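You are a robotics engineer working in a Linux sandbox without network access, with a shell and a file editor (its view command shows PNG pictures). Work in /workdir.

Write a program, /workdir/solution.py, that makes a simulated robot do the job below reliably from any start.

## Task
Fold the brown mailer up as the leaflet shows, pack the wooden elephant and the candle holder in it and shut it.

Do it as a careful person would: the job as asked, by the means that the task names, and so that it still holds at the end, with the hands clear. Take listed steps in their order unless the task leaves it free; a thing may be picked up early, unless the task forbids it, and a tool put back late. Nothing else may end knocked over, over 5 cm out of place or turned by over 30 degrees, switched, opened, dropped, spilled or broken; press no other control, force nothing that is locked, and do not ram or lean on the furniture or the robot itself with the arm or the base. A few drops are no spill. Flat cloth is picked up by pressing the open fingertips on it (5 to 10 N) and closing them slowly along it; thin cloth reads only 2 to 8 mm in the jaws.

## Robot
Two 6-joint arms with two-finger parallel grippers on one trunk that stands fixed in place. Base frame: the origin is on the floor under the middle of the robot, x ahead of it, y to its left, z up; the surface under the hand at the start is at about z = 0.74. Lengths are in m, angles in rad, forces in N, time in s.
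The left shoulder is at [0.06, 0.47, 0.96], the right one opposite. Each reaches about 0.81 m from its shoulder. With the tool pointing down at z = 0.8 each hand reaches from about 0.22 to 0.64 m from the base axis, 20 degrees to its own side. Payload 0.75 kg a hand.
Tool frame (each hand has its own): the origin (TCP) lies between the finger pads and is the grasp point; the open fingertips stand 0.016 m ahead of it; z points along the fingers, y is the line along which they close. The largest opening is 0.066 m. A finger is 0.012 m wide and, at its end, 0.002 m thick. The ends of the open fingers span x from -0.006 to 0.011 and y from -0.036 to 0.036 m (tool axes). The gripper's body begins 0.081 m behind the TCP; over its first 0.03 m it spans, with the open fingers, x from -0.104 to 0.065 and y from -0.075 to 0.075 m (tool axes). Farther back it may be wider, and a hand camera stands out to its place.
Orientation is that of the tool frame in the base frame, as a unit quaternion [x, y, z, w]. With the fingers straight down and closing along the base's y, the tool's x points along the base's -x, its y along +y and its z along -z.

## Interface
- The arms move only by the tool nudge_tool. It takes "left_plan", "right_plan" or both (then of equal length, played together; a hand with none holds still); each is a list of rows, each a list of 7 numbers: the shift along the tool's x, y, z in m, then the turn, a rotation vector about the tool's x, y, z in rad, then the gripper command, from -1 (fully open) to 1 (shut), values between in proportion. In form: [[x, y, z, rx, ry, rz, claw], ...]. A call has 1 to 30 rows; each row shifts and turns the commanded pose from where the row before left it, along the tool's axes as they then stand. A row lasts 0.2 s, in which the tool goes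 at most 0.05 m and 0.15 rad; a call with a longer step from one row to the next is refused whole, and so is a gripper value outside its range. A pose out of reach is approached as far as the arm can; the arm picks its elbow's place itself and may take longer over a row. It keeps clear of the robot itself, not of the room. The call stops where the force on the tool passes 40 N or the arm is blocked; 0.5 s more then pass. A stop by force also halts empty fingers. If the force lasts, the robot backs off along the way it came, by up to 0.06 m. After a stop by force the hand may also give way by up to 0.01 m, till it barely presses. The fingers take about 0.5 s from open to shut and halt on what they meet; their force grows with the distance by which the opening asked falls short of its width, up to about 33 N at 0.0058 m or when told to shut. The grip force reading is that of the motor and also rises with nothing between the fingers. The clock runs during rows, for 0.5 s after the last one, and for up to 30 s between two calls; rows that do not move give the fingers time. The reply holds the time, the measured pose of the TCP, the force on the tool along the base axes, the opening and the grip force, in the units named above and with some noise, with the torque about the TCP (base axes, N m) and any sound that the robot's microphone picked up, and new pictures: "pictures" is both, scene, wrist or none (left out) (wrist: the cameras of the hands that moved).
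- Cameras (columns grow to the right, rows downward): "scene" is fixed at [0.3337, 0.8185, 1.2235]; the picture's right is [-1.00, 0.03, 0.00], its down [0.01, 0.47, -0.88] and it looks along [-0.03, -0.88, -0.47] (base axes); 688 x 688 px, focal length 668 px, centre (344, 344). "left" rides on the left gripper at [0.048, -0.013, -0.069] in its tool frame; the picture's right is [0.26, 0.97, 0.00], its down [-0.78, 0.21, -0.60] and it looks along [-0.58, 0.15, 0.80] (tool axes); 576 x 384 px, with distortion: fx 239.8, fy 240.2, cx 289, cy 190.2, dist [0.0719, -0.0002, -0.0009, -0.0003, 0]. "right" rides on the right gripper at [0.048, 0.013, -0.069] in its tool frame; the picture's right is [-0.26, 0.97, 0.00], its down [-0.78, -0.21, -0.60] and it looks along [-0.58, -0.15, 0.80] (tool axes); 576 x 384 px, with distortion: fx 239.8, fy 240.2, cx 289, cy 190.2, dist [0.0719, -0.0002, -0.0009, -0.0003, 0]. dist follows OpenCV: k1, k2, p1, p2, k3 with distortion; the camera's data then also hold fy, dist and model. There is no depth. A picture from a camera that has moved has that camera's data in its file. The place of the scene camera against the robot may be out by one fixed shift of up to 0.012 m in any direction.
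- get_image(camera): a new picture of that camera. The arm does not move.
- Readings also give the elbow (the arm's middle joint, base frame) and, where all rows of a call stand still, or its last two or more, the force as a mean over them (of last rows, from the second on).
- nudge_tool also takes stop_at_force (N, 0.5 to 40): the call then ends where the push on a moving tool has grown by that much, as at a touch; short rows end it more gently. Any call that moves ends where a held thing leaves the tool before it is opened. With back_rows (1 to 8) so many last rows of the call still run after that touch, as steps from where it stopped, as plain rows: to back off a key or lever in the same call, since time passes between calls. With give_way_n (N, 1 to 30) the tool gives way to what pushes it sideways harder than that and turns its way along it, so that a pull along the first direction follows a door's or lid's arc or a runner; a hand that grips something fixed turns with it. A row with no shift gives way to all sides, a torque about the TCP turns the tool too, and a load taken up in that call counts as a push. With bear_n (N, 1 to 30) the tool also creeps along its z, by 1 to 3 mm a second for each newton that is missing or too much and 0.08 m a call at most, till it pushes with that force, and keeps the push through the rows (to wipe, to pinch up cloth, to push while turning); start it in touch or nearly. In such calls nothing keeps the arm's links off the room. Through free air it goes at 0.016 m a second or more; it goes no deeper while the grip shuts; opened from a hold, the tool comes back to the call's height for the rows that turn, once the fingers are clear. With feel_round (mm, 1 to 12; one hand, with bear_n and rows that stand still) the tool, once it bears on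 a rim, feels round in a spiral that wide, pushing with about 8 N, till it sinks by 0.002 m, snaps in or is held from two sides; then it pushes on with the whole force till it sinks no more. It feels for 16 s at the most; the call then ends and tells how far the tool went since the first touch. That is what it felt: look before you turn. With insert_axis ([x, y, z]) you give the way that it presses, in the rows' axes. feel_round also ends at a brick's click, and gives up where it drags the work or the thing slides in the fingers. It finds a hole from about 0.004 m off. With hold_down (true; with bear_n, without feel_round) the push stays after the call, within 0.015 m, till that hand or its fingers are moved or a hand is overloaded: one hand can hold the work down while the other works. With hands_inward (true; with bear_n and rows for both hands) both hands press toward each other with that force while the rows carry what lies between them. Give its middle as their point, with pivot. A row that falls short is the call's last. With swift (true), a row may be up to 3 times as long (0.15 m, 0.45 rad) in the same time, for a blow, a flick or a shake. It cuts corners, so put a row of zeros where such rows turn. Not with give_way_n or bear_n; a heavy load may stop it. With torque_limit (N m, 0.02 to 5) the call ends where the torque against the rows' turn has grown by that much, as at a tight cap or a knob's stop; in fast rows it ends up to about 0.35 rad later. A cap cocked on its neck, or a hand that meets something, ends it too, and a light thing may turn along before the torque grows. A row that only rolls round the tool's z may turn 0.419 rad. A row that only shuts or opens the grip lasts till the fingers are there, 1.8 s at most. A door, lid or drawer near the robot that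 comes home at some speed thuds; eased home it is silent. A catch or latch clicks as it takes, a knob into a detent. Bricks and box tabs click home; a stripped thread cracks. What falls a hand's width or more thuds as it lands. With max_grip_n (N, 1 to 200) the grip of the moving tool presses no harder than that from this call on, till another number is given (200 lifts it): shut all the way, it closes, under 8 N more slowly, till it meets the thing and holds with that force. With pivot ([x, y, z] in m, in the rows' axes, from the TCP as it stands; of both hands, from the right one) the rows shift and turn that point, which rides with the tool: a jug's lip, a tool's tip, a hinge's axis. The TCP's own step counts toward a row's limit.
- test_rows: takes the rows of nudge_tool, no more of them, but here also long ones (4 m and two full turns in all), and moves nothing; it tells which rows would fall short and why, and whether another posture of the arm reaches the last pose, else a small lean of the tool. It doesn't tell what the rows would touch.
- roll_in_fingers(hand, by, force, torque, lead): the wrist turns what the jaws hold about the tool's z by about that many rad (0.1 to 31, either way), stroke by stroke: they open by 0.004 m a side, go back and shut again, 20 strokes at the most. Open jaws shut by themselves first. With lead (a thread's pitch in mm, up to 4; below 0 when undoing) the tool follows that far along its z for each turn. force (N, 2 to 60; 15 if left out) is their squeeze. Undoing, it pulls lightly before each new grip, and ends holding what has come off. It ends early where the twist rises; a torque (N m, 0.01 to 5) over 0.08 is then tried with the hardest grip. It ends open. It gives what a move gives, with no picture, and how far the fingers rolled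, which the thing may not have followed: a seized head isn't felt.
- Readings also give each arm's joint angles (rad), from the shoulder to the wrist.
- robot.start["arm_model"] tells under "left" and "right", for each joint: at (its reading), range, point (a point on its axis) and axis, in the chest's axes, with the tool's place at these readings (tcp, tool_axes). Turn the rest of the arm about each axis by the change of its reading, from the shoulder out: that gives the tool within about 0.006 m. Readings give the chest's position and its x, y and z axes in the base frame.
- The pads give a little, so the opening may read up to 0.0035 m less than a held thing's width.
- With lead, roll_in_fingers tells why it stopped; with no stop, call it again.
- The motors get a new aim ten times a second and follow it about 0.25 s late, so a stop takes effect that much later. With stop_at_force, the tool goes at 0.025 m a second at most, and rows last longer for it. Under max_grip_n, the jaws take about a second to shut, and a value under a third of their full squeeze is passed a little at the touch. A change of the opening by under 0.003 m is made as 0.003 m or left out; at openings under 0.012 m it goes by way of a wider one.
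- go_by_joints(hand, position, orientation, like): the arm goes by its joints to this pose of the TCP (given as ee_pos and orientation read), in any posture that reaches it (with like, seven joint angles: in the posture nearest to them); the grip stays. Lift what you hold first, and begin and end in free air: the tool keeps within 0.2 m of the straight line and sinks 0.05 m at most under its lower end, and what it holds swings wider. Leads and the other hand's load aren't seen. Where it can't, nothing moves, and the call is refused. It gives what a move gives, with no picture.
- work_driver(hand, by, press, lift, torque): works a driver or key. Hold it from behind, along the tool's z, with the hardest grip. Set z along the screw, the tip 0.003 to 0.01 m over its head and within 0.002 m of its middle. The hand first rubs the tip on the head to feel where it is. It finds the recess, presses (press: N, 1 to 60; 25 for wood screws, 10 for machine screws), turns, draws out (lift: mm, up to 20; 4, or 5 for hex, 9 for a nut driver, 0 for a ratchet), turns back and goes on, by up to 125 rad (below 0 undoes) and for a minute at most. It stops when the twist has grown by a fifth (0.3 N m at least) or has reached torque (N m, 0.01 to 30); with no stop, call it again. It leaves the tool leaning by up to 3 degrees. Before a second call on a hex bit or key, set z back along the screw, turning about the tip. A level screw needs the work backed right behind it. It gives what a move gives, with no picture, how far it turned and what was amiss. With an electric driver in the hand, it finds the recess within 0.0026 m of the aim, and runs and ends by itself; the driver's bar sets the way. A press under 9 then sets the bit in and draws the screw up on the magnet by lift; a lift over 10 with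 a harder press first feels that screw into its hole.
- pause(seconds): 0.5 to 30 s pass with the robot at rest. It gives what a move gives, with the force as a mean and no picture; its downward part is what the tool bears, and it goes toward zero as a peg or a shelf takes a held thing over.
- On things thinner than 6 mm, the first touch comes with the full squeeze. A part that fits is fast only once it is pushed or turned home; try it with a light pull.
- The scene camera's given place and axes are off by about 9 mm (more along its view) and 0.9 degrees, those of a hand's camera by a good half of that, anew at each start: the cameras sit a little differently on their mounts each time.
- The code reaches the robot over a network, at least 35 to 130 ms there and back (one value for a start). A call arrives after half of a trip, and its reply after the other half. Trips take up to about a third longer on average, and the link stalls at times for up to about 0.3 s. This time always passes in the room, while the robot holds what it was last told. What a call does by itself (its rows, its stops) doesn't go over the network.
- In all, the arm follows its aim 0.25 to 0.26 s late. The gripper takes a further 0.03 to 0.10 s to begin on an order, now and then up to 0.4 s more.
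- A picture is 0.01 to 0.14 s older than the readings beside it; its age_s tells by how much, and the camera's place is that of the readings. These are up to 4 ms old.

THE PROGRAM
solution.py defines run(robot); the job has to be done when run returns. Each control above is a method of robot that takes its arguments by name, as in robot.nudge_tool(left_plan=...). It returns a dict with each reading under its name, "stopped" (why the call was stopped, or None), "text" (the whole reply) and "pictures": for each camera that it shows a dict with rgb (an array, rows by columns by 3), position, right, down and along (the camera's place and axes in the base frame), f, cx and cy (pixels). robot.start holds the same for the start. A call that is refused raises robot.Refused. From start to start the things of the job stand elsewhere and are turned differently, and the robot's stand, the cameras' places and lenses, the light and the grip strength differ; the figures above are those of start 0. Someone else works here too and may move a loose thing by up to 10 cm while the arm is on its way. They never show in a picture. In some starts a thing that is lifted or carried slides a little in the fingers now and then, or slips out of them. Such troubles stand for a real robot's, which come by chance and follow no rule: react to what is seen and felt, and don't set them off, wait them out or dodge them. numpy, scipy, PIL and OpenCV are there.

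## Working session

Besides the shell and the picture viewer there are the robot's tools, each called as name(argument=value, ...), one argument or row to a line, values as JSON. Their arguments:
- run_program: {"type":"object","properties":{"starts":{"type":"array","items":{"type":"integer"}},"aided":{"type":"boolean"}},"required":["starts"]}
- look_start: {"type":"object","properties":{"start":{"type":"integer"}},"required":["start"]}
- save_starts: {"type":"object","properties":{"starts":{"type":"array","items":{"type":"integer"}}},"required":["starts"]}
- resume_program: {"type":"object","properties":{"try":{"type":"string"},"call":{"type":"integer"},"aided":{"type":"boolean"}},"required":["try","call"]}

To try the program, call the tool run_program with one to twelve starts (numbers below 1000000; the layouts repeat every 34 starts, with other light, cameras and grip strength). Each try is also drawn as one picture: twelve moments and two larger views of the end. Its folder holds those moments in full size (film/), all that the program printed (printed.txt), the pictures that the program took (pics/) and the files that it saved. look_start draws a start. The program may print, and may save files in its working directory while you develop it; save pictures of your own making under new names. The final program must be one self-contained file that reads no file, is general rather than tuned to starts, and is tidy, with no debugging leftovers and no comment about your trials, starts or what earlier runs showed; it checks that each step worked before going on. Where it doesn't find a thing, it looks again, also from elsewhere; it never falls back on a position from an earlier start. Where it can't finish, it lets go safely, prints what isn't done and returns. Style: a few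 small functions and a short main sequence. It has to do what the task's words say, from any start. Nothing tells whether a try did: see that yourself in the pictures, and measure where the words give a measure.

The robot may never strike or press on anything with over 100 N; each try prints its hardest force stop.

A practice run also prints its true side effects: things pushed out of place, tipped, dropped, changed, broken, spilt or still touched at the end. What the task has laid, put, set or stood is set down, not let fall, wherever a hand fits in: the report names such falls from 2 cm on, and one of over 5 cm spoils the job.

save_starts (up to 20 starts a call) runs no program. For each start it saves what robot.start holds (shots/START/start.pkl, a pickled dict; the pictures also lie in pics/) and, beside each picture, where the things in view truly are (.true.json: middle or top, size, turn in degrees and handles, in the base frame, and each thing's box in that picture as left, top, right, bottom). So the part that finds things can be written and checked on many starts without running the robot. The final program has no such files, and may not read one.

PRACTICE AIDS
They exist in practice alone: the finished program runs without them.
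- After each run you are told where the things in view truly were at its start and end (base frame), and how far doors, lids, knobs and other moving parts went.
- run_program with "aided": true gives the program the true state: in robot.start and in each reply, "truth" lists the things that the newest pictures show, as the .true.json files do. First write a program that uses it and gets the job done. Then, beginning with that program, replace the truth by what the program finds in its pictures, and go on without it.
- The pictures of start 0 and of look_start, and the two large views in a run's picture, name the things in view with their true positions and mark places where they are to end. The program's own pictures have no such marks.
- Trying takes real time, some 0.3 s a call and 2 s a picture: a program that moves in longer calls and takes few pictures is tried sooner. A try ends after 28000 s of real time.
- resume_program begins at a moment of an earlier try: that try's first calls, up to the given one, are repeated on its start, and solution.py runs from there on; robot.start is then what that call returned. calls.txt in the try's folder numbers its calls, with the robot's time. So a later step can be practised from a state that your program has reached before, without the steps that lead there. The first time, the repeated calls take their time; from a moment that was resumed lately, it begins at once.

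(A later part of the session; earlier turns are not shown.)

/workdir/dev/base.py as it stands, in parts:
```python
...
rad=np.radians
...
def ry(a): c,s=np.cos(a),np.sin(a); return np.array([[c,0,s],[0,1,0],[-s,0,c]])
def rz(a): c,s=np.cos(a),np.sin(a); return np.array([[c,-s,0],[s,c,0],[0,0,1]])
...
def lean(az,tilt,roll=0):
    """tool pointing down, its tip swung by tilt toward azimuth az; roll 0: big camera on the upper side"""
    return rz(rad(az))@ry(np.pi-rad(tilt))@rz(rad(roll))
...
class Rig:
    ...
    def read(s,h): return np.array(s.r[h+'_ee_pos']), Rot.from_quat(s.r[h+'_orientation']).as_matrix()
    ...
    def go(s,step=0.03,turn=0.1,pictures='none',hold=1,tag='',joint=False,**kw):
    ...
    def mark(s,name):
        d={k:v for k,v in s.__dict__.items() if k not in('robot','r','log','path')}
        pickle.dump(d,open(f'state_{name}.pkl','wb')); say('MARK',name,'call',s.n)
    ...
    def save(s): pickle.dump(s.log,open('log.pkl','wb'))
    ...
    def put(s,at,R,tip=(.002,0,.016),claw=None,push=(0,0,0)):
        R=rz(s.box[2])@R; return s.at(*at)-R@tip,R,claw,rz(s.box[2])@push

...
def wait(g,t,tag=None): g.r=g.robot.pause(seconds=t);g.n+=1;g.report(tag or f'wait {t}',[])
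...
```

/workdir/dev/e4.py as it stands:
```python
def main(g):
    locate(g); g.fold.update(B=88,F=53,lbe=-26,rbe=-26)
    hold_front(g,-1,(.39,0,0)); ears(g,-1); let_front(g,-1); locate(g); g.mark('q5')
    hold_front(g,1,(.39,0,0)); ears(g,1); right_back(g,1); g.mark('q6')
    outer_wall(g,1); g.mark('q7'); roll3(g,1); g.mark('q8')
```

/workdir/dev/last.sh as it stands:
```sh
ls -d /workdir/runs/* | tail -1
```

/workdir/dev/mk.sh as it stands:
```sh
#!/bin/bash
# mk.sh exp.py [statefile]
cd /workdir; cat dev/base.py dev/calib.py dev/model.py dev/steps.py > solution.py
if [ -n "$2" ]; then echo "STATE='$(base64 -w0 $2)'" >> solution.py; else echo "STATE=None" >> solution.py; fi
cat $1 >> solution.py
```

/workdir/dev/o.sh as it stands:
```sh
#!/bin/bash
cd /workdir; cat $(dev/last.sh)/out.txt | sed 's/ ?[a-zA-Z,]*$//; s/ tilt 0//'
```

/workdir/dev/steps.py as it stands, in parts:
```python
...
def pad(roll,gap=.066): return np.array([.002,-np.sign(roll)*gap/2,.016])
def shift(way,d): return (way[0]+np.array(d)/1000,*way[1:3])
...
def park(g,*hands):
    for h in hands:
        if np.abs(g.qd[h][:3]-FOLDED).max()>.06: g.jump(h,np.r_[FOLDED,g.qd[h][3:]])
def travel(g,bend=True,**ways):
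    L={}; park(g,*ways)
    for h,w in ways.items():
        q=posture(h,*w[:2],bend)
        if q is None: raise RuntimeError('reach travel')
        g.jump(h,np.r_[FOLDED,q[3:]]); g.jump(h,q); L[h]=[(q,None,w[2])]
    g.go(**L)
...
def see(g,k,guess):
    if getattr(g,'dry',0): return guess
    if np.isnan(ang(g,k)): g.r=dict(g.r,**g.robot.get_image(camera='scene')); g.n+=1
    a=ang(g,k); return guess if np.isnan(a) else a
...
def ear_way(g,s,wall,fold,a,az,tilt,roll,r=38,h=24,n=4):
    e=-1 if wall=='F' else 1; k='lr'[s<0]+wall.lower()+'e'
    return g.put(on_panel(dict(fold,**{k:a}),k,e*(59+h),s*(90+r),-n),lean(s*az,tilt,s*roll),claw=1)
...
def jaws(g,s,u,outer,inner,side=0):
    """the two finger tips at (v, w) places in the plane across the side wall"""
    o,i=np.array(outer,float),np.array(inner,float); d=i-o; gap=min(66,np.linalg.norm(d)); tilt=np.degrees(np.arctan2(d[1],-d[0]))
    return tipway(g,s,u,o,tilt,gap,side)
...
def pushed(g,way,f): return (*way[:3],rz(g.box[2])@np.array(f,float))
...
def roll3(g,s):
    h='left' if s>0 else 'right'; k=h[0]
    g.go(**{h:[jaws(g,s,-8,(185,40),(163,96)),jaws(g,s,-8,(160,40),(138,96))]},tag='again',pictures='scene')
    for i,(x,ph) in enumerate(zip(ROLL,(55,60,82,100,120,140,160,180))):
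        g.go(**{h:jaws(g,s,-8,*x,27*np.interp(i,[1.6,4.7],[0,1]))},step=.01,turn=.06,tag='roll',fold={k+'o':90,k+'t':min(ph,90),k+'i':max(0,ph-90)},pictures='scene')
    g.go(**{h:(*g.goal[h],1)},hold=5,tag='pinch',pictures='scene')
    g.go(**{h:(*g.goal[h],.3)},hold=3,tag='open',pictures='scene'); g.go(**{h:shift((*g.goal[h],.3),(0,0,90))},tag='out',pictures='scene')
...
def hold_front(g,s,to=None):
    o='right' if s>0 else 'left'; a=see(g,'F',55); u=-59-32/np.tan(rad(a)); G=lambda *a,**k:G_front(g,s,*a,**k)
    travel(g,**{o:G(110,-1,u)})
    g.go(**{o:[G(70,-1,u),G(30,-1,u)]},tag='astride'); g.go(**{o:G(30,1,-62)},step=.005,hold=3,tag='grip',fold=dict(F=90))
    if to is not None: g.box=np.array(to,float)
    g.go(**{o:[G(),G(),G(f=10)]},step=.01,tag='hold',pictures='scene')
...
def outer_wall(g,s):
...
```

```bash
cd /workdir; cat >> dev/steps.py <<'EOF'
EAR={'B':(-1,(-112,-60),(45,55),(150,91),28),'F':(1,(-68,-103),(50,51),(-27,-119),22)}
def ears(g,s):
    h='left' if s>0 else 'right'
    for wall in'BF':
        k='lr'[s<0]+wall.lower()+'e'; fo=dict(g.fold,**{wall:see(g,wall,88)}); a0=min(0,see(g,k,-26*(wall=='B')))-19; bend,*O,hh=EAR[wall]
        P=lambda a,**kw:ear_way(g,s,wall,fo,a,*[np.interp(a,[-45 if wall=='B' else -18,158],o) for o in O],h=hh,**kw)
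        travel(g,bend,**{h:shift(P(a0,r=80),(0,0,60))})
        g.go(**{h:[P(a0,r=50),P(a0),P(0)]},tag='at '+k)
        g.go(**{h:[P(a) for a in range(10,101,10)]},tag='in',fold={k:95})
        g.go(**{h:[P(a) for a in range(110,161,10)]},tag='over',fold={k:155},pictures='scene')
        wait(g,5)
        g.go(**{h:[P(a) for a in(140,120,100,85,70)]+[shift(P(70),rz(g.box[2])@(0,s*70,60))]},tag='back',fold={k:88},pictures='scene')
    park(g,h)
def right_back(g,s):
    h='left' if s>0 else 'right'
    def arc(a,v=72,n=0):
        Q=ry(-rad(a)); return g.put([59,0,0]+Q@[121,v*s,n],Q@lean(-90*s,np.interp(a,[50,90],[90,110]),-90*s),pad(-90*s),-1)
    travel(g,-1,**{h:arc(68,190,-10)})
    g.go(**{h:[arc(68,72,-10),*[arc(a) for a in(75,85,98)]]},tag='up',fold=dict(B=92,lid=5)); wait(g,1)
    g.go(**{h:[arc(a) for a in(85,78)]+[arc(78,210)]},tag='back',fold=dict(B=88,lid=0),pictures='scene'); park(g,h)
EOF
dev/mk.sh dev/e4.py runs/051_start5/state_q4.pkl; python dev/dry.py | cut -c1-190
```

```text
calls 236
4 grip (4) l.finger/F=0@3
9 at rbe (8) r.finger/rbe=0@4
18 at rfe (6) r.finger/rfe=0@4
30 grip (4) r.finger/F=0@3
35 at lbe (8) l.finger/lbe=0@4
37 over (6) l.rail/lw=5@5 l.rail/lfe=6@5
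46 over (6) l.finger/lfe=0@2
53 up (11) l.finger/lw=0@4 l.finger/lid=1@10
61 under (5) l.finger/table=2@4 l.finger/li=0@4
62 down (5) r.finger/F=0@0
67 bend (2) hands=19@1
68 bend (2) hands=16@1
74 roll (5) l.bigcam/lw=7@4
76 roll (3) l.finger/li=0@2
78 roll (2) hands=19@1
79 pinch (1) l.finger/lfe=0@0 l.finger/lo=0@0 l.finger/lt=0@0 l.finger/li=0@0
```

resume_program(
  try="051_start5",
  call=154,
  aided=true,
)

```text
start 5: the program ran to its end; ended at 540 s after 85 calls; force stops 0; side effects: gift box front is still touched; picture: runs/052_start5/film.png
truly, at the start (base frame, m): brown mailer middle [0.315, -0.041, 0.741], turned -87.0 degrees; wooden elephant middle [0.385, 0.263, 0.748], turned -159.0 degrees; brown mailer inside top [0.319, -0.04, 0.743], turned -87.0 degrees; candle holder middle [0.342, -0.339, 0.75], turned -90.0 degrees; brown mailer right inner wall middle [0.325, -0.231, 0.741], turned to 0.0 degrees (shut 90.0, open 0.0); brown mailer right wall top middle [0.323, -0.198, 0.741], turned to 0.0 degrees (shut 90.0, open 0.0); brown mailer right back ear middle [0.409, -0.152, 0.741], turned to 0.0 degrees (shut 90.0, open 0.0); brown mailer right outer wall middle [0.321, -0.164, 0.741], turned to -0.0 degrees (shut 90.0, open 0.0); brown mailer right lid wing middle [0.498, -0.136, 0.741], turned to 0.0 degrees (shut 90.0, open 0.0); brown mailer right front ear middle [0.233, -0.161, 0.741], turned to -0.0 degrees (shut 90.0, open 0.0); brown mailer left outer wall middle [0.308, 0.083, 0.741], turned to -0.0 degrees (shut 90.0, open 0.0); brown mailer left wall top middle [0.306, 0.117, 0.741], turned to 0.0 degrees (shut 90.0, open 0.0); brown mailer left front ear middle [0.22, 0.071, 0.741], turned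 to -0.0 degrees (shut 90.0, open 0.0); brown mailer left inner wall middle [0.304, 0.15, 0.741], turned to 0.0 degrees (shut 90.0, open 0.0); brown mailer back wall middle [0.404, -0.036, 0.741], turned to -0.0 degrees (shut 90.0, open 0.0); brown mailer left back ear middle [0.397, 0.08, 0.741], turned to 0.0 degrees (shut 90.0, open 0.0)
truly, at the end (base frame, m): brown mailer middle [0.382, 0.002, 0.741], turned -90.0 degrees; wooden elephant middle [0.265, 0.448, 0.748], turned -160.0 degrees; brown mailer inside top [0.386, 0.002, 0.743], turned -90.0 degrees; candle holder middle [0.264, -0.451, 0.75], turned -90.0 degrees; brown mailer right front ear middle [0.349, -0.087, 0.771], turned to 92.3 degrees (shut 90.0, open 0.0); brown mailer left inner wall middle [0.382, 0.11, 0.814], turned to 64.1 degrees (shut 90.0, open 0.0); brown mailer front wall middle [0.323, 0.002, 0.772], turned to 88.4 degrees (shut 90.0, open 0.0); brown mailer left wall top middle [0.382, 0.134, 0.793], turned to 27.2 degrees (shut 90.0, open 0.0); brown mailer left lid wing middle [0.457, 0.097, 0.861], turned to 56.9 degrees (shut 90.0, open 0.0); brown mailer right outer wall middle [0.383, -0.122, 0.742], turned to 0.6 degrees (shut 90.0, open 0.0); brown mailer left front ear middle [0.348, 0.088, 0.771], turned to 98.9 degrees (shut 90.0, open 0.0); brown mailer right back ear middle [0.425, -0.088, 0.777], turned to 88.2 degrees (shut 90.0, open 0.0); brown mailer left outer wall middle [0.382, 0.115, 0.766], turned to 51.9 degrees (shut 90.0, open 0.0); brown mailer left back ear middle [0.424, 0.094, 0.777], turned to 86.1 degrees (shut 90.0, open 0.0); brown mailer right wall top middle [0.383, -0.156, 0.742], turned to -0.0 degrees (shut 90.0, open 0.0); brown mailer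 lid middle [0.475, 0.003, 0.855], turned to -0.2 degrees (shut 90.0, open 0.0)
truly, parts that move: brown mailer right inner wall turns from 90 (shut) to 0 (open) degrees: 0 at the start, 0 to 0 on the way, 0 at the end; brown mailer right wall top turns from 90 (shut) to 0 (open) degrees: 0 at the start, 0 to 0 on the way, -0 at the end; brown mailer right back ear turns from 90 (shut) to 0 (open) degrees: 0 at the start, -26.2 to 151.6 on the way, 88.2 at the end; brown mailer right outer wall turns from 90 (shut) to 0 (open) degrees: -0 at the start, -0 to 0.7 on the way, 0.6 at the end; brown mailer right lid wing turns from 90 (shut) to 0 (open) degrees: 0 at the start, 0 to 0.1 on the way, 0.1 at the end; brown mailer right front ear turns from 90 (shut) to 0 (open) degrees: -0 at the start, -0 to 172 on the way, 92.3 at the end; brown mailer left outer wall turns from 90 (shut) to 0 (open) degrees: -0 at the start, -0 to 91 on the way, 51.9 at the end; brown mailer left wall top turns from 90 (shut) to 0 (open) degrees: 0 at the start, 0 to 56.5 on the way, 27.2 at the end
```

```bash
cd /workdir; dev/o.sh | tail -70
```

```text
#158 astride |l e[-1  0 -1] r0 F[ 2 -2  4] w66  || 
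#159 grip |l e[ 6 -2  7] r1 F[-4  8  7] w3  || [0.386, 0.0, 0.741] 1 F=82 B=86
#160 hold |l e[4 0 8] r1 F[-1  3 21] w2  || [0.386, 0.0, 0.742] 1 F=88
#165 at rbe |r e[0 0 1] r0 F[10  4 -6] w0  || rbe=13
#166 in |r e[ 1 -1 -1] r0 F[ 6  3 -5] w0  || rbe=95
#167 over |r e[-2  0 -2] r1 F[-6 -8  4] w0  || B=78 rbe=150
#168 wait 5  || rbe=152
#169 back |r e[ 0 -1  0] r0 F[ 7  4 -6] w0  || rbe=88
#174 at rfe |r e[-2 -1 -1] r0 F[-5 -3  5] w0  || 
#175 in |r e[ 0 -2 -1] r0 F[-6 -6  5] w0  || [0.387, -0.001, 0.742] 1 rfe=97
#176 over |r e[ 1 -1  1] r0 F[-5 -5  4] w0  || rfe=172
#177 wait 5  || [0.387, -0.001, 0.742] 0
#178 back |r e[ 0  1 -1] r0 F[ 6  4 -6] w0  || rfe=101
#180 let |l e[-2  0  1] r0 F[-1  2 -6] w66  || [0.395, -0.001, 0.741] -2 F=53 lbe=-23
MARK q5 call 181
#185 astride |r e[-1  1 -1] r0 F[1 2 4] w66  || rfe=95
#186 grip |r e[5 3 9] r1 F[-4 -7  9] w3  || [0.403, 0.0, 0.741] -3 F=83 rfe=92
#187 hold |r e[4 2 8] r1 F[7 6 6] w2  || [0.391, 0.0, 0.741] 0 F=85
#191 at lbe |l e[2 0 1] r1 F[11 -4 -6] w0  || [0.388, 0.0, 0.741] 0 B=85 lbe=11
#192 in |l e[1 2 1] r0 F[ 6 -3 -5] w0  || lbe=93
#193 over |l e[-2  1 -3] r0 F[-7  6  4] w0  || B=72 lbe=146
#194 wait 5  || lbe=148
#195 back |l e[1 1 0] r0 F[ 8 -4 -5] w0  || [0.387, 0.0, 0.741] 0 lbe=86
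#200 at lfe |l e[-2  1 -1] r0 F[-6  4  5] w0  || [0.386, -0.001, 0.741] 0
#201 in |l e[-1  2 -2] r1 F[-8  6  5] w0  || lfe=92
#202 over |l e[0 3 0] r0 F[-6  6  3] w0  || [0.386, 0.0, 0.741] 0 F=87 lfe=172
#203 wait 5  || [0.385, 0.0, 0.741] 1
#204 back |l e[ 0 -1  0] r0 F[ 7 -4 -5] w0  || lfe=101
#209 up |l e[4 1 4] r1 F[11 -2 -6] w66  || [0.384, 0.0, 0.743] 1 tilt 1 lid=8
#210 wait 1  || 
#211 back |l e[0 0 2] r0 F[10 -2 -6] w66  || [0.384, 0.0, 0.741] 1 B=91 lid=1
MARK q6 call 212
#216 lift |r e[-1  1  1] r0 F[ 0 -1 -4] w2  || [0.382, -0.001, 0.751] 0 tilt 9 F=80 B=88
#217 under |l e[-3  0 -1] r0 F[-6  3  4] w66  || 
#218 down |r e[-1  2  8] r1 F[-2 -1 26] w2  || [0.382, 0.0, 0.741] 0 F=89 lo=5 lt=2 li=2
#219 raise |l e[-1  3 -2] r1 F[-8  9  3] w66  || [0.382, 0.0, 0.742] 0 B=71 lbe=88 lo=87 lw=75 li=0
#220 bend |l e[2 3 0] r0 F[-1  7 -4] w66  || [0.382, 0.0, 0.741] 0 lbe=92 lo=91 lt=13 li=10 lw=111
#221 bend |l e[2 3 3] r1 F[-3  6 -3] w66  || lbe=94 lt=29 li=13 lw=57
#222 bend |l e[1 1 5] r0 F[ 6 -2  0] w65  || lbe=98 lt=49
#223 bend |l e[1 0 5] r1 F[0 1 7] w65  || lbe=100 lt=56 li=24
#224 bend |l e[ 1 -1  4] r0 F[-5  8  8] w65  || lfe=103 lbe=98 lt=46 li=56
#225 back |l e[ 0 -2  1] r0 F[ 3 -2  2] w66  || lfe=101 lbe=86 lo=50 lt=27 li=26
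MARK q7 call 225
#226 again |l e[-3  0 -1] r0 F[-7  4  5] w60  || [0.383, 0.0, 0.741] 0
#227 roll |l e[-2  2 -2] r1 F[-7  7  3] w61  || lo=83
#228 roll |l e[-2  0  0] r0 F[-2  3 -6] w60  || lbe=88 lo=87 lt=32 li=28
#229 roll |l e[-1  1  1] r0 F[-2  2 -4] w58  || lbe=91 lt=44 li=39
#230 roll |l e[ 0 -1  4] r1 F[-3  4  3] w52  || lbe=97 lo=91 lt=47 li=55
  slipped in row 5
#232 roll |l e[ 2 -1  5] r1 F[0 1 7] w45  || lfe=104 lbe=94 lt=33 li=91
#233 roll |l e[ 2 -5 12] r2 F[-11  14  20] w39  || lt=26 li=104
#234 roll |l e[ 2 -9 17] r2 F[-9 11 20] w36  || lfe=101 lbe=91 li=108
#235 roll |l e[  2 -13  16] r3 F[-7  4 15] w35  || B=73 lbe=89 lo=89
#236 pinch |l e[  2 -13  16] r3 F[-5  3 15] w35  || 
#237 open |l e[  2 -13  16] r3 F[-5  2 17] w34  || lfe=99 li=110
  slipped in row 4
#239 out |l e[-1  0 -1] r0 F[-2  3 -4] w23  || [0.382, 0.002, 0.741] 0 lbe=86 lo=52 li=64
MARK q8 call 239
```

```bash
cd /workdir; python - <<'EOF'
s=open('dev/steps.py').read()
s=s.replace("g.go(**{o:G(30,1,-62)},step=.005,hold=3,tag='grip',fold=dict(F=90))","g.go(**{o:G(36,.8,-60)},step=.005,hold=2); g.go(**{o:[G(30,.7),G(30,.7),G(30,.7),G(30,1)]},hold=3,tag='grip',fold=dict(F=90))")
s=s.replace("g.go(**{h:[P(a) for a in range(110,161,10)]},tag='over',fold={k:155},pictures='scene')\n        wait(g,5)","g.go(**{h:[P(a) for a in np.linspace(110,160 if wall=='B' else 143,5)]},tag='over',fold={k:155},pictures='scene')\n        wait(g,5)")
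s+='''def right_back(g,s):
    h='left' if s>0 else 'right'
    def arc(a,v=72,n=0,gap=66):
        Q=ry(-rad(a)); return g.put([59,0,0]+Q@[121,v*s,n],Q@lean(-90*s,np.interp(a,[50,90],[90,112]),-90*s),pad(-90*s,gap/1000),1-gap/33)
    travel(g,-1,**{h:arc(68,190,-10)})
    g.go(**{h:[arc(68,72,-10),*[arc(a) for a in(75,85,96)]]},tag='up',fold=dict(B=92,lid=5))
    g.go(**{h:[arc(96,86,-2,gap) for gap in(66,50,35,20,8,0)]},hold=8,tag='flatten',fold={h[0]+'w':-20},pictures='scene')
    g.go(**{h:[arc(92,86,-2,20),arc(88,86,-2,50),arc(84,86,-6,66),arc(84,210,-30)]},tag='back',fold={'B':88,'lid':0,h[0]+'w':0},pictures='scene'); park(g,h)
'''
open('dev/steps.py','w').write(s)
EOF
cat > dev/e4.py <<'EOF'
def main(g):
    hold_front(g,1,(.39,0,0)); ears(g,1); right_back(g,1); g.mark('q6')
    outer_wall(g,1); g.mark('q7'); roll3(g,1); g.mark('q8')
EOF
dev/mk.sh dev/e4.py runs/052_start5/state_q5.pkl; python dev/dry.py | cut -c1-190
```

```text
calls 238
4  (5) r.finger/F=0@2
10 at lbe (8) l.finger/lbe=0@4
12 over (8) l.rail/lfe=6@7 l.rail/lw=5@7
28 up (10) l.finger/lw=0@4 l.finger/lid=1@9
30 back (8) l.limit=5@7
36 under (5) l.finger/table=2@4 l.finger/li=0@4
37 down (5) r.finger/F=0@0
42 bend (2) hands=19@1
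43 bend (2) hands=16@1
51 roll (3) l.finger/li=0@2
53 roll (2) hands=19@1
54 pinch (1) l.finger/lfe=0@0 l.finger/lo=0@0 l.finger/lt=0@0 l.finger/li=0@0
```

resume_program(
  try="052_start5",
  call=181,
  aided=true,
)

```text
start 5: the program ran to its end; ended at 541 s after 58 calls; force stops 0; side effects: gift box front is still touched; picture: runs/053_start5/film.png
truly, at the start (base frame, m): brown mailer middle [0.315, -0.041, 0.741], turned -87.0 degrees; wooden elephant middle [0.385, 0.263, 0.748], turned -159.0 degrees; brown mailer inside top [0.319, -0.04, 0.743], turned -87.0 degrees; candle holder middle [0.342, -0.339, 0.75], turned -90.0 degrees; brown mailer right inner wall middle [0.325, -0.231, 0.741], turned to 0.0 degrees (shut 90.0, open 0.0); brown mailer right wall top middle [0.323, -0.198, 0.741], turned to 0.0 degrees (shut 90.0, open 0.0); brown mailer right back ear middle [0.409, -0.152, 0.741], turned to 0.0 degrees (shut 90.0, open 0.0); brown mailer right outer wall middle [0.321, -0.164, 0.741], turned to -0.0 degrees (shut 90.0, open 0.0); brown mailer right lid wing middle [0.498, -0.136, 0.741], turned to 0.0 degrees (shut 90.0, open 0.0); brown mailer right front ear middle [0.233, -0.161, 0.741], turned to -0.0 degrees (shut 90.0, open 0.0); brown mailer left outer wall middle [0.308, 0.083, 0.741], turned to -0.0 degrees (shut 90.0, open 0.0); brown mailer left wall top middle [0.306, 0.117, 0.741], turned to 0.0 degrees (shut 90.0, open 0.0); brown mailer left front ear middle [0.22, 0.071, 0.741], turned to -0.0 degrees (shut 90.0, open 0.0); brown mailer left inner wall middle [0.304, 0.15, 0.741], turned to 0.0 degrees (shut 90.0, open 0.0); brown mailer back wall middle [0.404, -0.036, 0.741], turned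 to -0.0 degrees (shut 90.0, open 0.0); brown mailer left back ear middle [0.397, 0.08, 0.741], turned to 0.0 degrees (shut 90.0, open 0.0)
truly, at the end (base frame, m): brown mailer middle [0.383, 0.002, 0.742], turned -89.0 degrees; wooden elephant middle [0.265, 0.448, 0.748], turned -160.0 degrees; brown mailer inside top [0.387, 0.003, 0.743], turned -89.0 degrees; candle holder middle [0.264, -0.451, 0.75], turned -90.0 degrees; brown mailer right front ear middle [0.351, -0.087, 0.771], turned to 93.1 degrees (shut 90.0, open 0.0); brown mailer left inner wall middle [0.381, 0.109, 0.814], turned to 34.9 degrees (shut 90.0, open 0.0); brown mailer front wall middle [0.323, 0.002, 0.772], turned to 88.7 degrees (shut 90.0, open 0.0); brown mailer left lid wing middle [0.45, 0.108, 0.861], turned to -2.3 degrees (shut 90.0, open 0.0); brown mailer left front ear middle [0.348, 0.092, 0.771], turned to 89.4 degrees (shut 90.0, open 0.0); brown mailer right outer wall middle [0.385, -0.122, 0.742], turned to 0.1 degrees (shut 90.0, open 0.0); brown mailer right back ear middle [0.42, -0.088, 0.773], turned to 88.1 degrees (shut 90.0, open 0.0); brown mailer left outer wall middle [0.381, 0.115, 0.765], turned to 50.6 degrees (shut 90.0, open 0.0); brown mailer left back ear middle [0.417, 0.096, 0.773], turned to 83.0 degrees (shut 90.0, open 0.0); brown mailer lid middle [0.451, 0.003, 0.86], turned to 0.5 degrees (shut 90.0, open 0.0); brown mailer right wall top middle [0.385, -0.155, 0.742], turned to -0.0 degrees (shut 90.0, open 0.0); brown mailer back wall middle [0.444, 0.003, 0.772], turned to 85.3 degrees (shut 90.0, open 0.0)
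truly, parts that move: brown mailer right inner wall turns from 90 (shut) to 0 (open) degrees: 0 at the start, 0 to 0 on the way, 0 at the end; brown mailer right wall top turns from 90 (shut) to 0 (open) degrees: 0 at the start, 0 to 0 on the way, -0 at the end; brown mailer right back ear turns from 90 (shut) to 0 (open) degrees: 0 at the start, -26.2 to 151.6 on the way, 88.1 at the end; brown mailer right outer wall turns from 90 (shut) to 0 (open) degrees: -0 at the start, -0 to 0.3 on the way, 0.1 at the end; brown mailer right lid wing turns from 90 (shut) to 0 (open) degrees: 0 at the start, 0 to 0.1 on the way, 0.1 at the end; brown mailer right front ear turns from 90 (shut) to 0 (open) degrees: -0 at the start, -0 to 172 on the way, 93.1 at the end; brown mailer left outer wall turns from 90 (shut) to 0 (open) degrees: -0 at the start, -0 to 90.5 on the way, 50.6 at the end; brown mailer left wall top turns from 90 (shut) to 0 (open) degrees: 0 at the start, 0 to 97.9 on the way, 56.8 at the end
```

```bash
cd /workdir; dev/o.sh | tail -70
```

```text
#185 astride |r e[-1  1  0] r0 F[2 2 3] w66  || rfe=95
  slipped in row 7
#188 grip |r e[10  2  8] r2 F[ 1 -5 10] w6  || [0.417, -0.001, 0.742] -1 F=73 rfe=93
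#189 hold |r e[5 2 9] r1 F[ 9  9 10] w3  || [0.394, -0.001, 0.741] -1 F=82
#193 at lbe |l e[3 0 2] r0 F[10 -4 -7] w0  || [0.392, -0.001, 0.741] 0 B=85 lbe=14
#194 in |l e[1 1 0] r0 F[ 7 -4 -6] w0  || lbe=92
#195 over |l e[-2  2 -2] r1 F[-6  7  6] w0  || B=74 lbe=139
#196 wait 5  || [0.392, -0.002, 0.741] 0 lbe=141
#197 back |l e[1 1 1] r0 F[ 8 -4 -5] w0  || lbe=82
#202 at lfe |l e[-1  3 -2] r1 F[-6  4  6] w0  || [0.39, -0.002, 0.741] 0
#203 in |l e[-1  2 -2] r0 F[-7  6  5] w0  || lfe=91
#204 over |l e[ 0  2 -1] r1 F[-5  5  4] w0  || lfe=161
#205 wait 5  || 
#206 back |l e[ 0 -1 -1] r0 F[ 6 -5 -6] w0  || lfe=94
#211 up |l e[3 1 4] r1 F[10 -2 -6] w66  || [0.388, -0.001, 0.743] 1 tilt 1 F=86 lid=8
#212 flatten |l e[1 2 0] r0 F[-10   4   4] w3  || [0.383, 0.001, 0.742] 2 B=92 lid=5 lw=-19
#213 back |l e[-2  0  0] r0 F[-8  0  5] w66  || [0.383, 0.001, 0.741] 2 lid=1 lw=-2
MARK q6 call 214
#218 lift |r e[-1 -1  1] r0 F[ 0 -1 -4] w2  || [0.382, -0.004, 0.75] 0 tilt 8 F=81 B=87
#219 under |l e[-2  2 -1] r0 F[-7  8  7] w66  || [0.383, -0.005, 0.75] 0 tilt 8
#220 down |r e[1 2 8] r1 F[-4 -8 28] w2  || [0.384, -0.001, 0.741] 0 F=90 lo=5 lt=2 li=2
#221 raise |l e[ 0  2 -1] r0 F[-8  5  3] w66  || [0.384, -0.001, 0.742] 0 lbe=88 lo=83 lt=7 li=6
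#222 bend |l e[ 0  3 -1] r0 F[-2  4 -5] w66  || [0.384, -0.001, 0.741] 0 lbe=91 lo=90 lt=13 li=11
#223 bend |l e[0 1 1] r0 F[-3  5 -3] w66  || lt=31 li=13
#224 bend |l e[0 0 4] r1 F[ 6 -4 -1] w66  || B=84 lt=52
#225 bend |l e[0 1 1] r0 F[0 2 5] w66  || lo=88 lt=75
#226 bend |l e[0 0 1] r0 F[-5  6  6] w66  || lt=93 li=11
#227 back |l e[0 0 1] r0 F[ 3 -3  2] w66  || lbe=82 lo=49 lt=46 li=2
MARK q7 call 227
#228 again |l e[-2  1 -2] r0 F[-7  3  5] w60  || 
#229 roll |l e[-1  1 -2] r0 F[-5  5  4] w60  || lbe=88 lo=82
#230 roll |l e[-1  1 -2] r0 F[-2  2 -5] w63  || lo=85 lt=57
#231 roll |l e[-1  0  0] r0 F[-2  2 -4] w60  || lo=88 lt=73 li=5
#232 roll |l e[-1 -1  3] r1 F[-5  5  2] w53  || lt=88 li=12
#233 roll |l e[ 2 -1  5] r1 F[3 1 5] w44  || lo=90 lt=92 li=29
#234 roll |l e[ 0 -2  3] r0 F[-4  8  5] w32  || B=86 lt=96 li=50
#235 roll |l e[ 0 -3  3] r1 F[-3  7  4] w23  || lfe=90 lt=98 li=63
#236 roll |l e[-2 -7  2] r2 F[-2  2  1] w22  || [0.383, 0.0, 0.742] 0
#237 pinch |l e[-2 -7  2] r1 F[-3  3  2] w21  || [0.383, 0.001, 0.742] 0 lt=96 li=65
#238 open |l e[-3 -6  1] r1 F[-3  3  2] w24  || [0.383, 0.002, 0.742] 1
#239 out |l e[-2 -3  0] r0 F[ 0  2 -6] w24  || lbe=83 lo=51 lt=57 li=35
MARK q8 call 239
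```

```bash
cd /workdir; cat >> dev/steps.py <<'EOF'
ROLL=[((97,40),(75,96)),((97,40),(60,90)),((97,38),(50,72)),((97,30),(45,52)),((96,22),(47,35)),((96,16),(56,23)),((96,13),(65,16)),((96,12),(72,12))]
def roll3(g,s):
    h='left' if s>0 else 'right'; k=h[0]
    g.go(**{h:[jaws(g,s,-8,(185,40),(163,96)),jaws(g,s,-8,(160,40),(138,96))]},tag='again')
    for i,(x,ph) in enumerate(zip(ROLL,(55,60,82,105,125,143,155,165))):
        g.go(**{h:jaws(g,s,-8,*x,27*np.interp(i,[1.6,4.7],[0,1]))},step=.01,turn=.06,tag='roll',fold={k+'o':90,k+'t':min(ph,90),k+'i':max(0,ph-90)},pictures='scene' if i>3 else 'none')
    W=jaws(g,s,-8,(95,12),(84,12),27)
    g.go(**{h:W},hold=3,tag='close',fold={k+'i':90},pictures='scene')
    g.go(**{h:(*W[:2],1)},hold=5,tag='pinch',pictures='both')
    g.go(**{h:pushed(g,(*W[:2],1),(0,8*s,0))},hold=5,tag='push',pictures='scene')
    g.go(**{h:[(*W[:2],1),(*W[:2],.3)]},hold=3,tag='open',pictures='scene'); g.go(**{h:shift((*g.goal[h],.3),(0,0,100))},tag='out',pictures='scene')
EOF
cat > dev/e4.py <<'EOF'
def main(g):
    roll3(g,1); g.mark('q8')
EOF
dev/mk.sh dev/e4.py runs/053_start5/state_q7.pkl; python dev/dry.py | cut -c1-190
```

```text
calls 241
0 again (3) l.finger/li=0@0 r.finger/F=0@2
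3 roll (6) l.bigcam/lw=7@5
5 roll (4) l.bigcam/lid=8@3
7 roll (2) hands=19@1
8 roll (2) l.finger/F=0@0 hands=13@1
9 close (1) l.finger/lo=1@0
10 pinch (1) l.finger/lfe=0@0 l.finger/lo=0@0 l.finger/lt=0@0 l.finger/li=0@0
```

resume_program(
  try="053_start5",
  call=227,
  aided=true,
)

```text
start 5: the program ran to its end; ended at 547 s after 15 calls; force stops 0; side effects: gift box front is still touched; picture: runs/054_start5/film.png
truly, at the start (base frame, m): brown mailer middle [0.315, -0.041, 0.741], turned -87.0 degrees; wooden elephant middle [0.385, 0.263, 0.748], turned -159.0 degrees; brown mailer inside top [0.319, -0.04, 0.743], turned -87.0 degrees; candle holder middle [0.342, -0.339, 0.75], turned -90.0 degrees; brown mailer right inner wall middle [0.325, -0.231, 0.741], turned to 0.0 degrees (shut 90.0, open 0.0); brown mailer right wall top middle [0.323, -0.198, 0.741], turned to 0.0 degrees (shut 90.0, open 0.0); brown mailer right back ear middle [0.409, -0.152, 0.741], turned to 0.0 degrees (shut 90.0, open 0.0); brown mailer right outer wall middle [0.321, -0.164, 0.741], turned to -0.0 degrees (shut 90.0, open 0.0); brown mailer right lid wing middle [0.498, -0.136, 0.741], turned to 0.0 degrees (shut 90.0, open 0.0); brown mailer right front ear middle [0.233, -0.161, 0.741], turned to -0.0 degrees (shut 90.0, open 0.0); brown mailer left outer wall middle [0.308, 0.083, 0.741], turned to -0.0 degrees (shut 90.0, open 0.0); brown mailer left wall top middle [0.306, 0.117, 0.741], turned to 0.0 degrees (shut 90.0, open 0.0); brown mailer left front ear middle [0.22, 0.071, 0.741], turned to -0.0 degrees (shut 90.0, open 0.0); brown mailer left inner wall middle [0.304, 0.15, 0.741], turned to 0.0 degrees (shut 90.0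, open 0.0); brown mailer back wall middle [0.404, -0.036, 0.741], turned to -0.0 degrees (shut 90.0, open 0.0); brown mailer left back ear middle [0.397, 0.08, 0.741], turned to 0.0 degrees (shut 90.0, open 0.0)
truly, at the end (base frame, m): brown mailer middle [0.384, -0.001, 0.741], turned -90.0 degrees; wooden elephant middle [0.265, 0.448, 0.748], turned -160.0 degrees; candle holder middle [0.264, -0.451, 0.75], turned -90.0 degrees; brown mailer right front ear middle [0.35, -0.089, 0.771], turned to 93.1 degrees (shut 90.0, open 0.0); brown mailer front wall middle [0.325, 0.0, 0.772], turned to 89.0 degrees (shut 90.0, open 0.0); brown mailer left wall top middle [0.385, 0.09, 0.804], turned to 69.5 degrees (shut 90.0, open 0.0); brown mailer left lid wing middle [0.453, 0.103, 0.861], turned to -2.4 degrees (shut 90.0, open 0.0); brown mailer left inner wall middle [0.385, 0.086, 0.775], turned to 108.9 degrees (shut 90.0, open 0.0); brown mailer left outer wall middle [0.385, 0.093, 0.772], turned to 89.8 degrees (shut 90.0, open 0.0); brown mailer left front ear middle [0.352, 0.09, 0.771], turned to 89.6 degrees (shut 90.0, open 0.0); brown mailer right outer wall middle [0.383, -0.125, 0.742], turned to 0.1 degrees (shut 90.0, open 0.0); brown mailer right back ear middle [0.418, -0.092, 0.772], turned to 88.1 degrees (shut 90.0, open 0.0); brown mailer left back ear middle [0.42, 0.089, 0.772], turned to 89.5 degrees (shut 90.0, open 0.0); brown mailer right wall top middle [0.383, -0.158, 0.742], turned to -0.0 degrees (shut 90.0, open 0.0); brown mailer lid middle [0.451, -0.001, 0.86], turned to 0.7 degrees (shut 90.0, open 0.0); brown mailer back wall middle [0.445, -0.001, 0.772], turned to 86.0 degrees (shut 90.0, open 0.0)
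truly, parts that move: brown mailer right inner wall turns from 90 (shut) to 0 (open) degrees: 0 at the start, 0 to 0 on the way, 0 at the end; brown mailer right wall top turns from 90 (shut) to 0 (open) degrees: 0 at the start, 0 to 0 on the way, -0 at the end; brown mailer right back ear turns from 90 (shut) to 0 (open) degrees: 0 at the start, 0 to 88.1 on the way, 88.1 at the end; brown mailer right outer wall turns from 90 (shut) to 0 (open) degrees: -0 at the start, -0 to 0.2 on the way, 0.1 at the end; brown mailer right lid wing turns from 90 (shut) to 0 (open) degrees: 0 at the start, 0 to 0.1 on the way, 0.1 at the end; brown mailer right front ear turns from 90 (shut) to 0 (open) degrees: -0 at the start, -0 to 93.1 on the way, 93.1 at the end; brown mailer left outer wall turns from 90 (shut) to 0 (open) degrees: -0 at the start, -0 to 90.5 on the way, 89.8 at the end; brown mailer left wall top turns from 90 (shut) to 0 (open) degrees: 0 at the start, 0 to 98.2 on the way, 69.5 at the end
```

```bash
cd /workdir; dev/o.sh | tail -70
```

```text
#228 again |l e[-2  1 -2] r0 F[-7  4  4] w60  || [0.383, -0.001, 0.741] 0
#229 roll |l e[-1  1 -2] r1 F[-7  6  4] w60  || lbe=88 lo=81
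#230 roll |l e[-1  0 -1] r0 F[-2  2 -5] w63  || lo=86 lt=56
#231 roll |l e[-1  0  1] r0 F[ 1  1 -4] w57  || lt=76 li=5
#232 roll |l e[0 0 2] r1 F[-6  8  5] w57  || lbe=92 lo=90 lt=88 li=17
#233 roll |l e[ 0 -1  2] r1 F[-6  7  5] w51  || lt=93 li=33
#234 roll |l e[-1 -2  2] r0 F[-4  7  4] w41  || B=86 lfe=91 lbe=90 lt=98 li=46
#235 roll |l e[-1 -3  3] r1 F[-6  9  5] w31  || li=58
  slipped in row 3
#237 roll |l e[ 1 -4  7] r1 F[-8 14 15] w24  || [0.384, -0.001, 0.742] 0 lt=89 li=73
#238 close |l e[ 1 -7  7] r2 F[  2 -10   0] w19  || [0.384, -0.001, 0.741] 0 lt=82 li=86
#239 pinch |l e[ 1 -6  7] r2 F[ 2 -7  2] w18  || lt=80 li=89
#240 push |l e[ 2 -1  8] r1 F[  0 -16   1] w8  || lt=71 li=109
#241 open |l e[ 3 -1  8] r1 F[ 2 -4  0] w23  || 
#242 out |l e[ 0  4 -2] r0 F[ 0  2 -6] w23  || 
MARK q8 call 242
```

```bash
cd /workdir; python - <<'EOF'
import pickle,numpy as np
L=pickle.load(open('runs/054_start5/log.pkl','rb'))
for r in L[-4:]:
    print(r['n'],r['tag'],[l for l in r['text'].split('\n') if not l.startswith(('left_','right_','chest','left joints','right joints'))],[k for k in r if 'sound' in k or 'heard' in k])
print(L[-1].keys())
for t in L[-1]['truth']:
    if 'left' in t['name'] and 'wall' in t['name'] or t['name']=='brown mailer': print(t)
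EOF
ls runs/054_start5/pics | tail -12; python - <<'EOF'
from PIL import Image
import glob
f=sorted(glob.glob('/workdir/runs/054_start5/pics/*scene.png'))[-1]
a=Image.open(f).crop((130,230,380,480)).resize((750,750),Image.LANCZOS)
b=Image.open(sorted(glob.glob('/workdir/runs/054_start5/pics/*left.png'))[-1])
W=Image.new('RGB',(1330,750));W.paste(a,(0,0));W.paste(b,(752,0));W.save('/workdir/pics/a.png')
EOF
```

```text
239 pinch ['time: 541.3'] []
240 push ['time: 543.1'] []
241 open ['time: 544.9'] []
242 out ['time: 546.5'] []
dict_keys(['stopped', 'text', 'time', 'left_ee_pos', 'left_orientation', 'left_wrist_force', 'left_ft_torque', 'left_grip_width', 'left_gripper_force', 'left_joint angles', 'left_elbow', 'right_ee_pos', 'right_orientation', 'right_wrist_force', 'right_ft_torque', 'right_grip_width', 'right_gripper_force', 'right_joint angles', 'right_elbow', "left joints allow a turn about the tool's z of", 'chest position', 'chest axes', 'truth', 'pictures', 'n', 'tag', 'qc', 'goal', 'cmd'])
{'name': 'brown mailer', 'centre': [0.384, -0.001, 0.741], 'size': [0.186, 0.118, 0.003], 'yaw': -90.0, 'tilt': 0, 'foot_top_z': [0.74, 0.743]}
{'name': 'brown mailer left wall top', 'centre': [0.385, 0.09, 0.804], 'moves': 'turns', 'axis': [1.0, -0.01, 0.0], 'pivot': [0.385, 0.093, 0.803], 'now': 69.5, 'shut_open': [90.0, 0.0]}
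{'name': 'brown mailer left inner wall', 'centre': [0.385, 0.086, 0.775], 'handles': [[0.385, 0.085, 0.753]], 'moves': 'turns', 'axis': [1.0, -0.01, 0.0], 'pivot': [0.385, 0.086, 0.805], 'now': 108.9, 'shut_open': [90.0, 0.0]}
{'name': 'brown mailer left outer wall', 'centre': [0.385, 0.093, 0.772], 'moves': 'turns', 'axis': [1.0, -0.01, 0.0], 'pivot': [0.385, 0.093, 0.742], 'now': 89.8, 'shut_open': [90.0, 0.0]}
292_scene.json
292_scene.png
293_left.json
293_left.png
293_scene.json
293_scene.png
294_scene.json
294_scene.png
295_scene.json
295_scene.png
296_scene.json
296_scene.png
```

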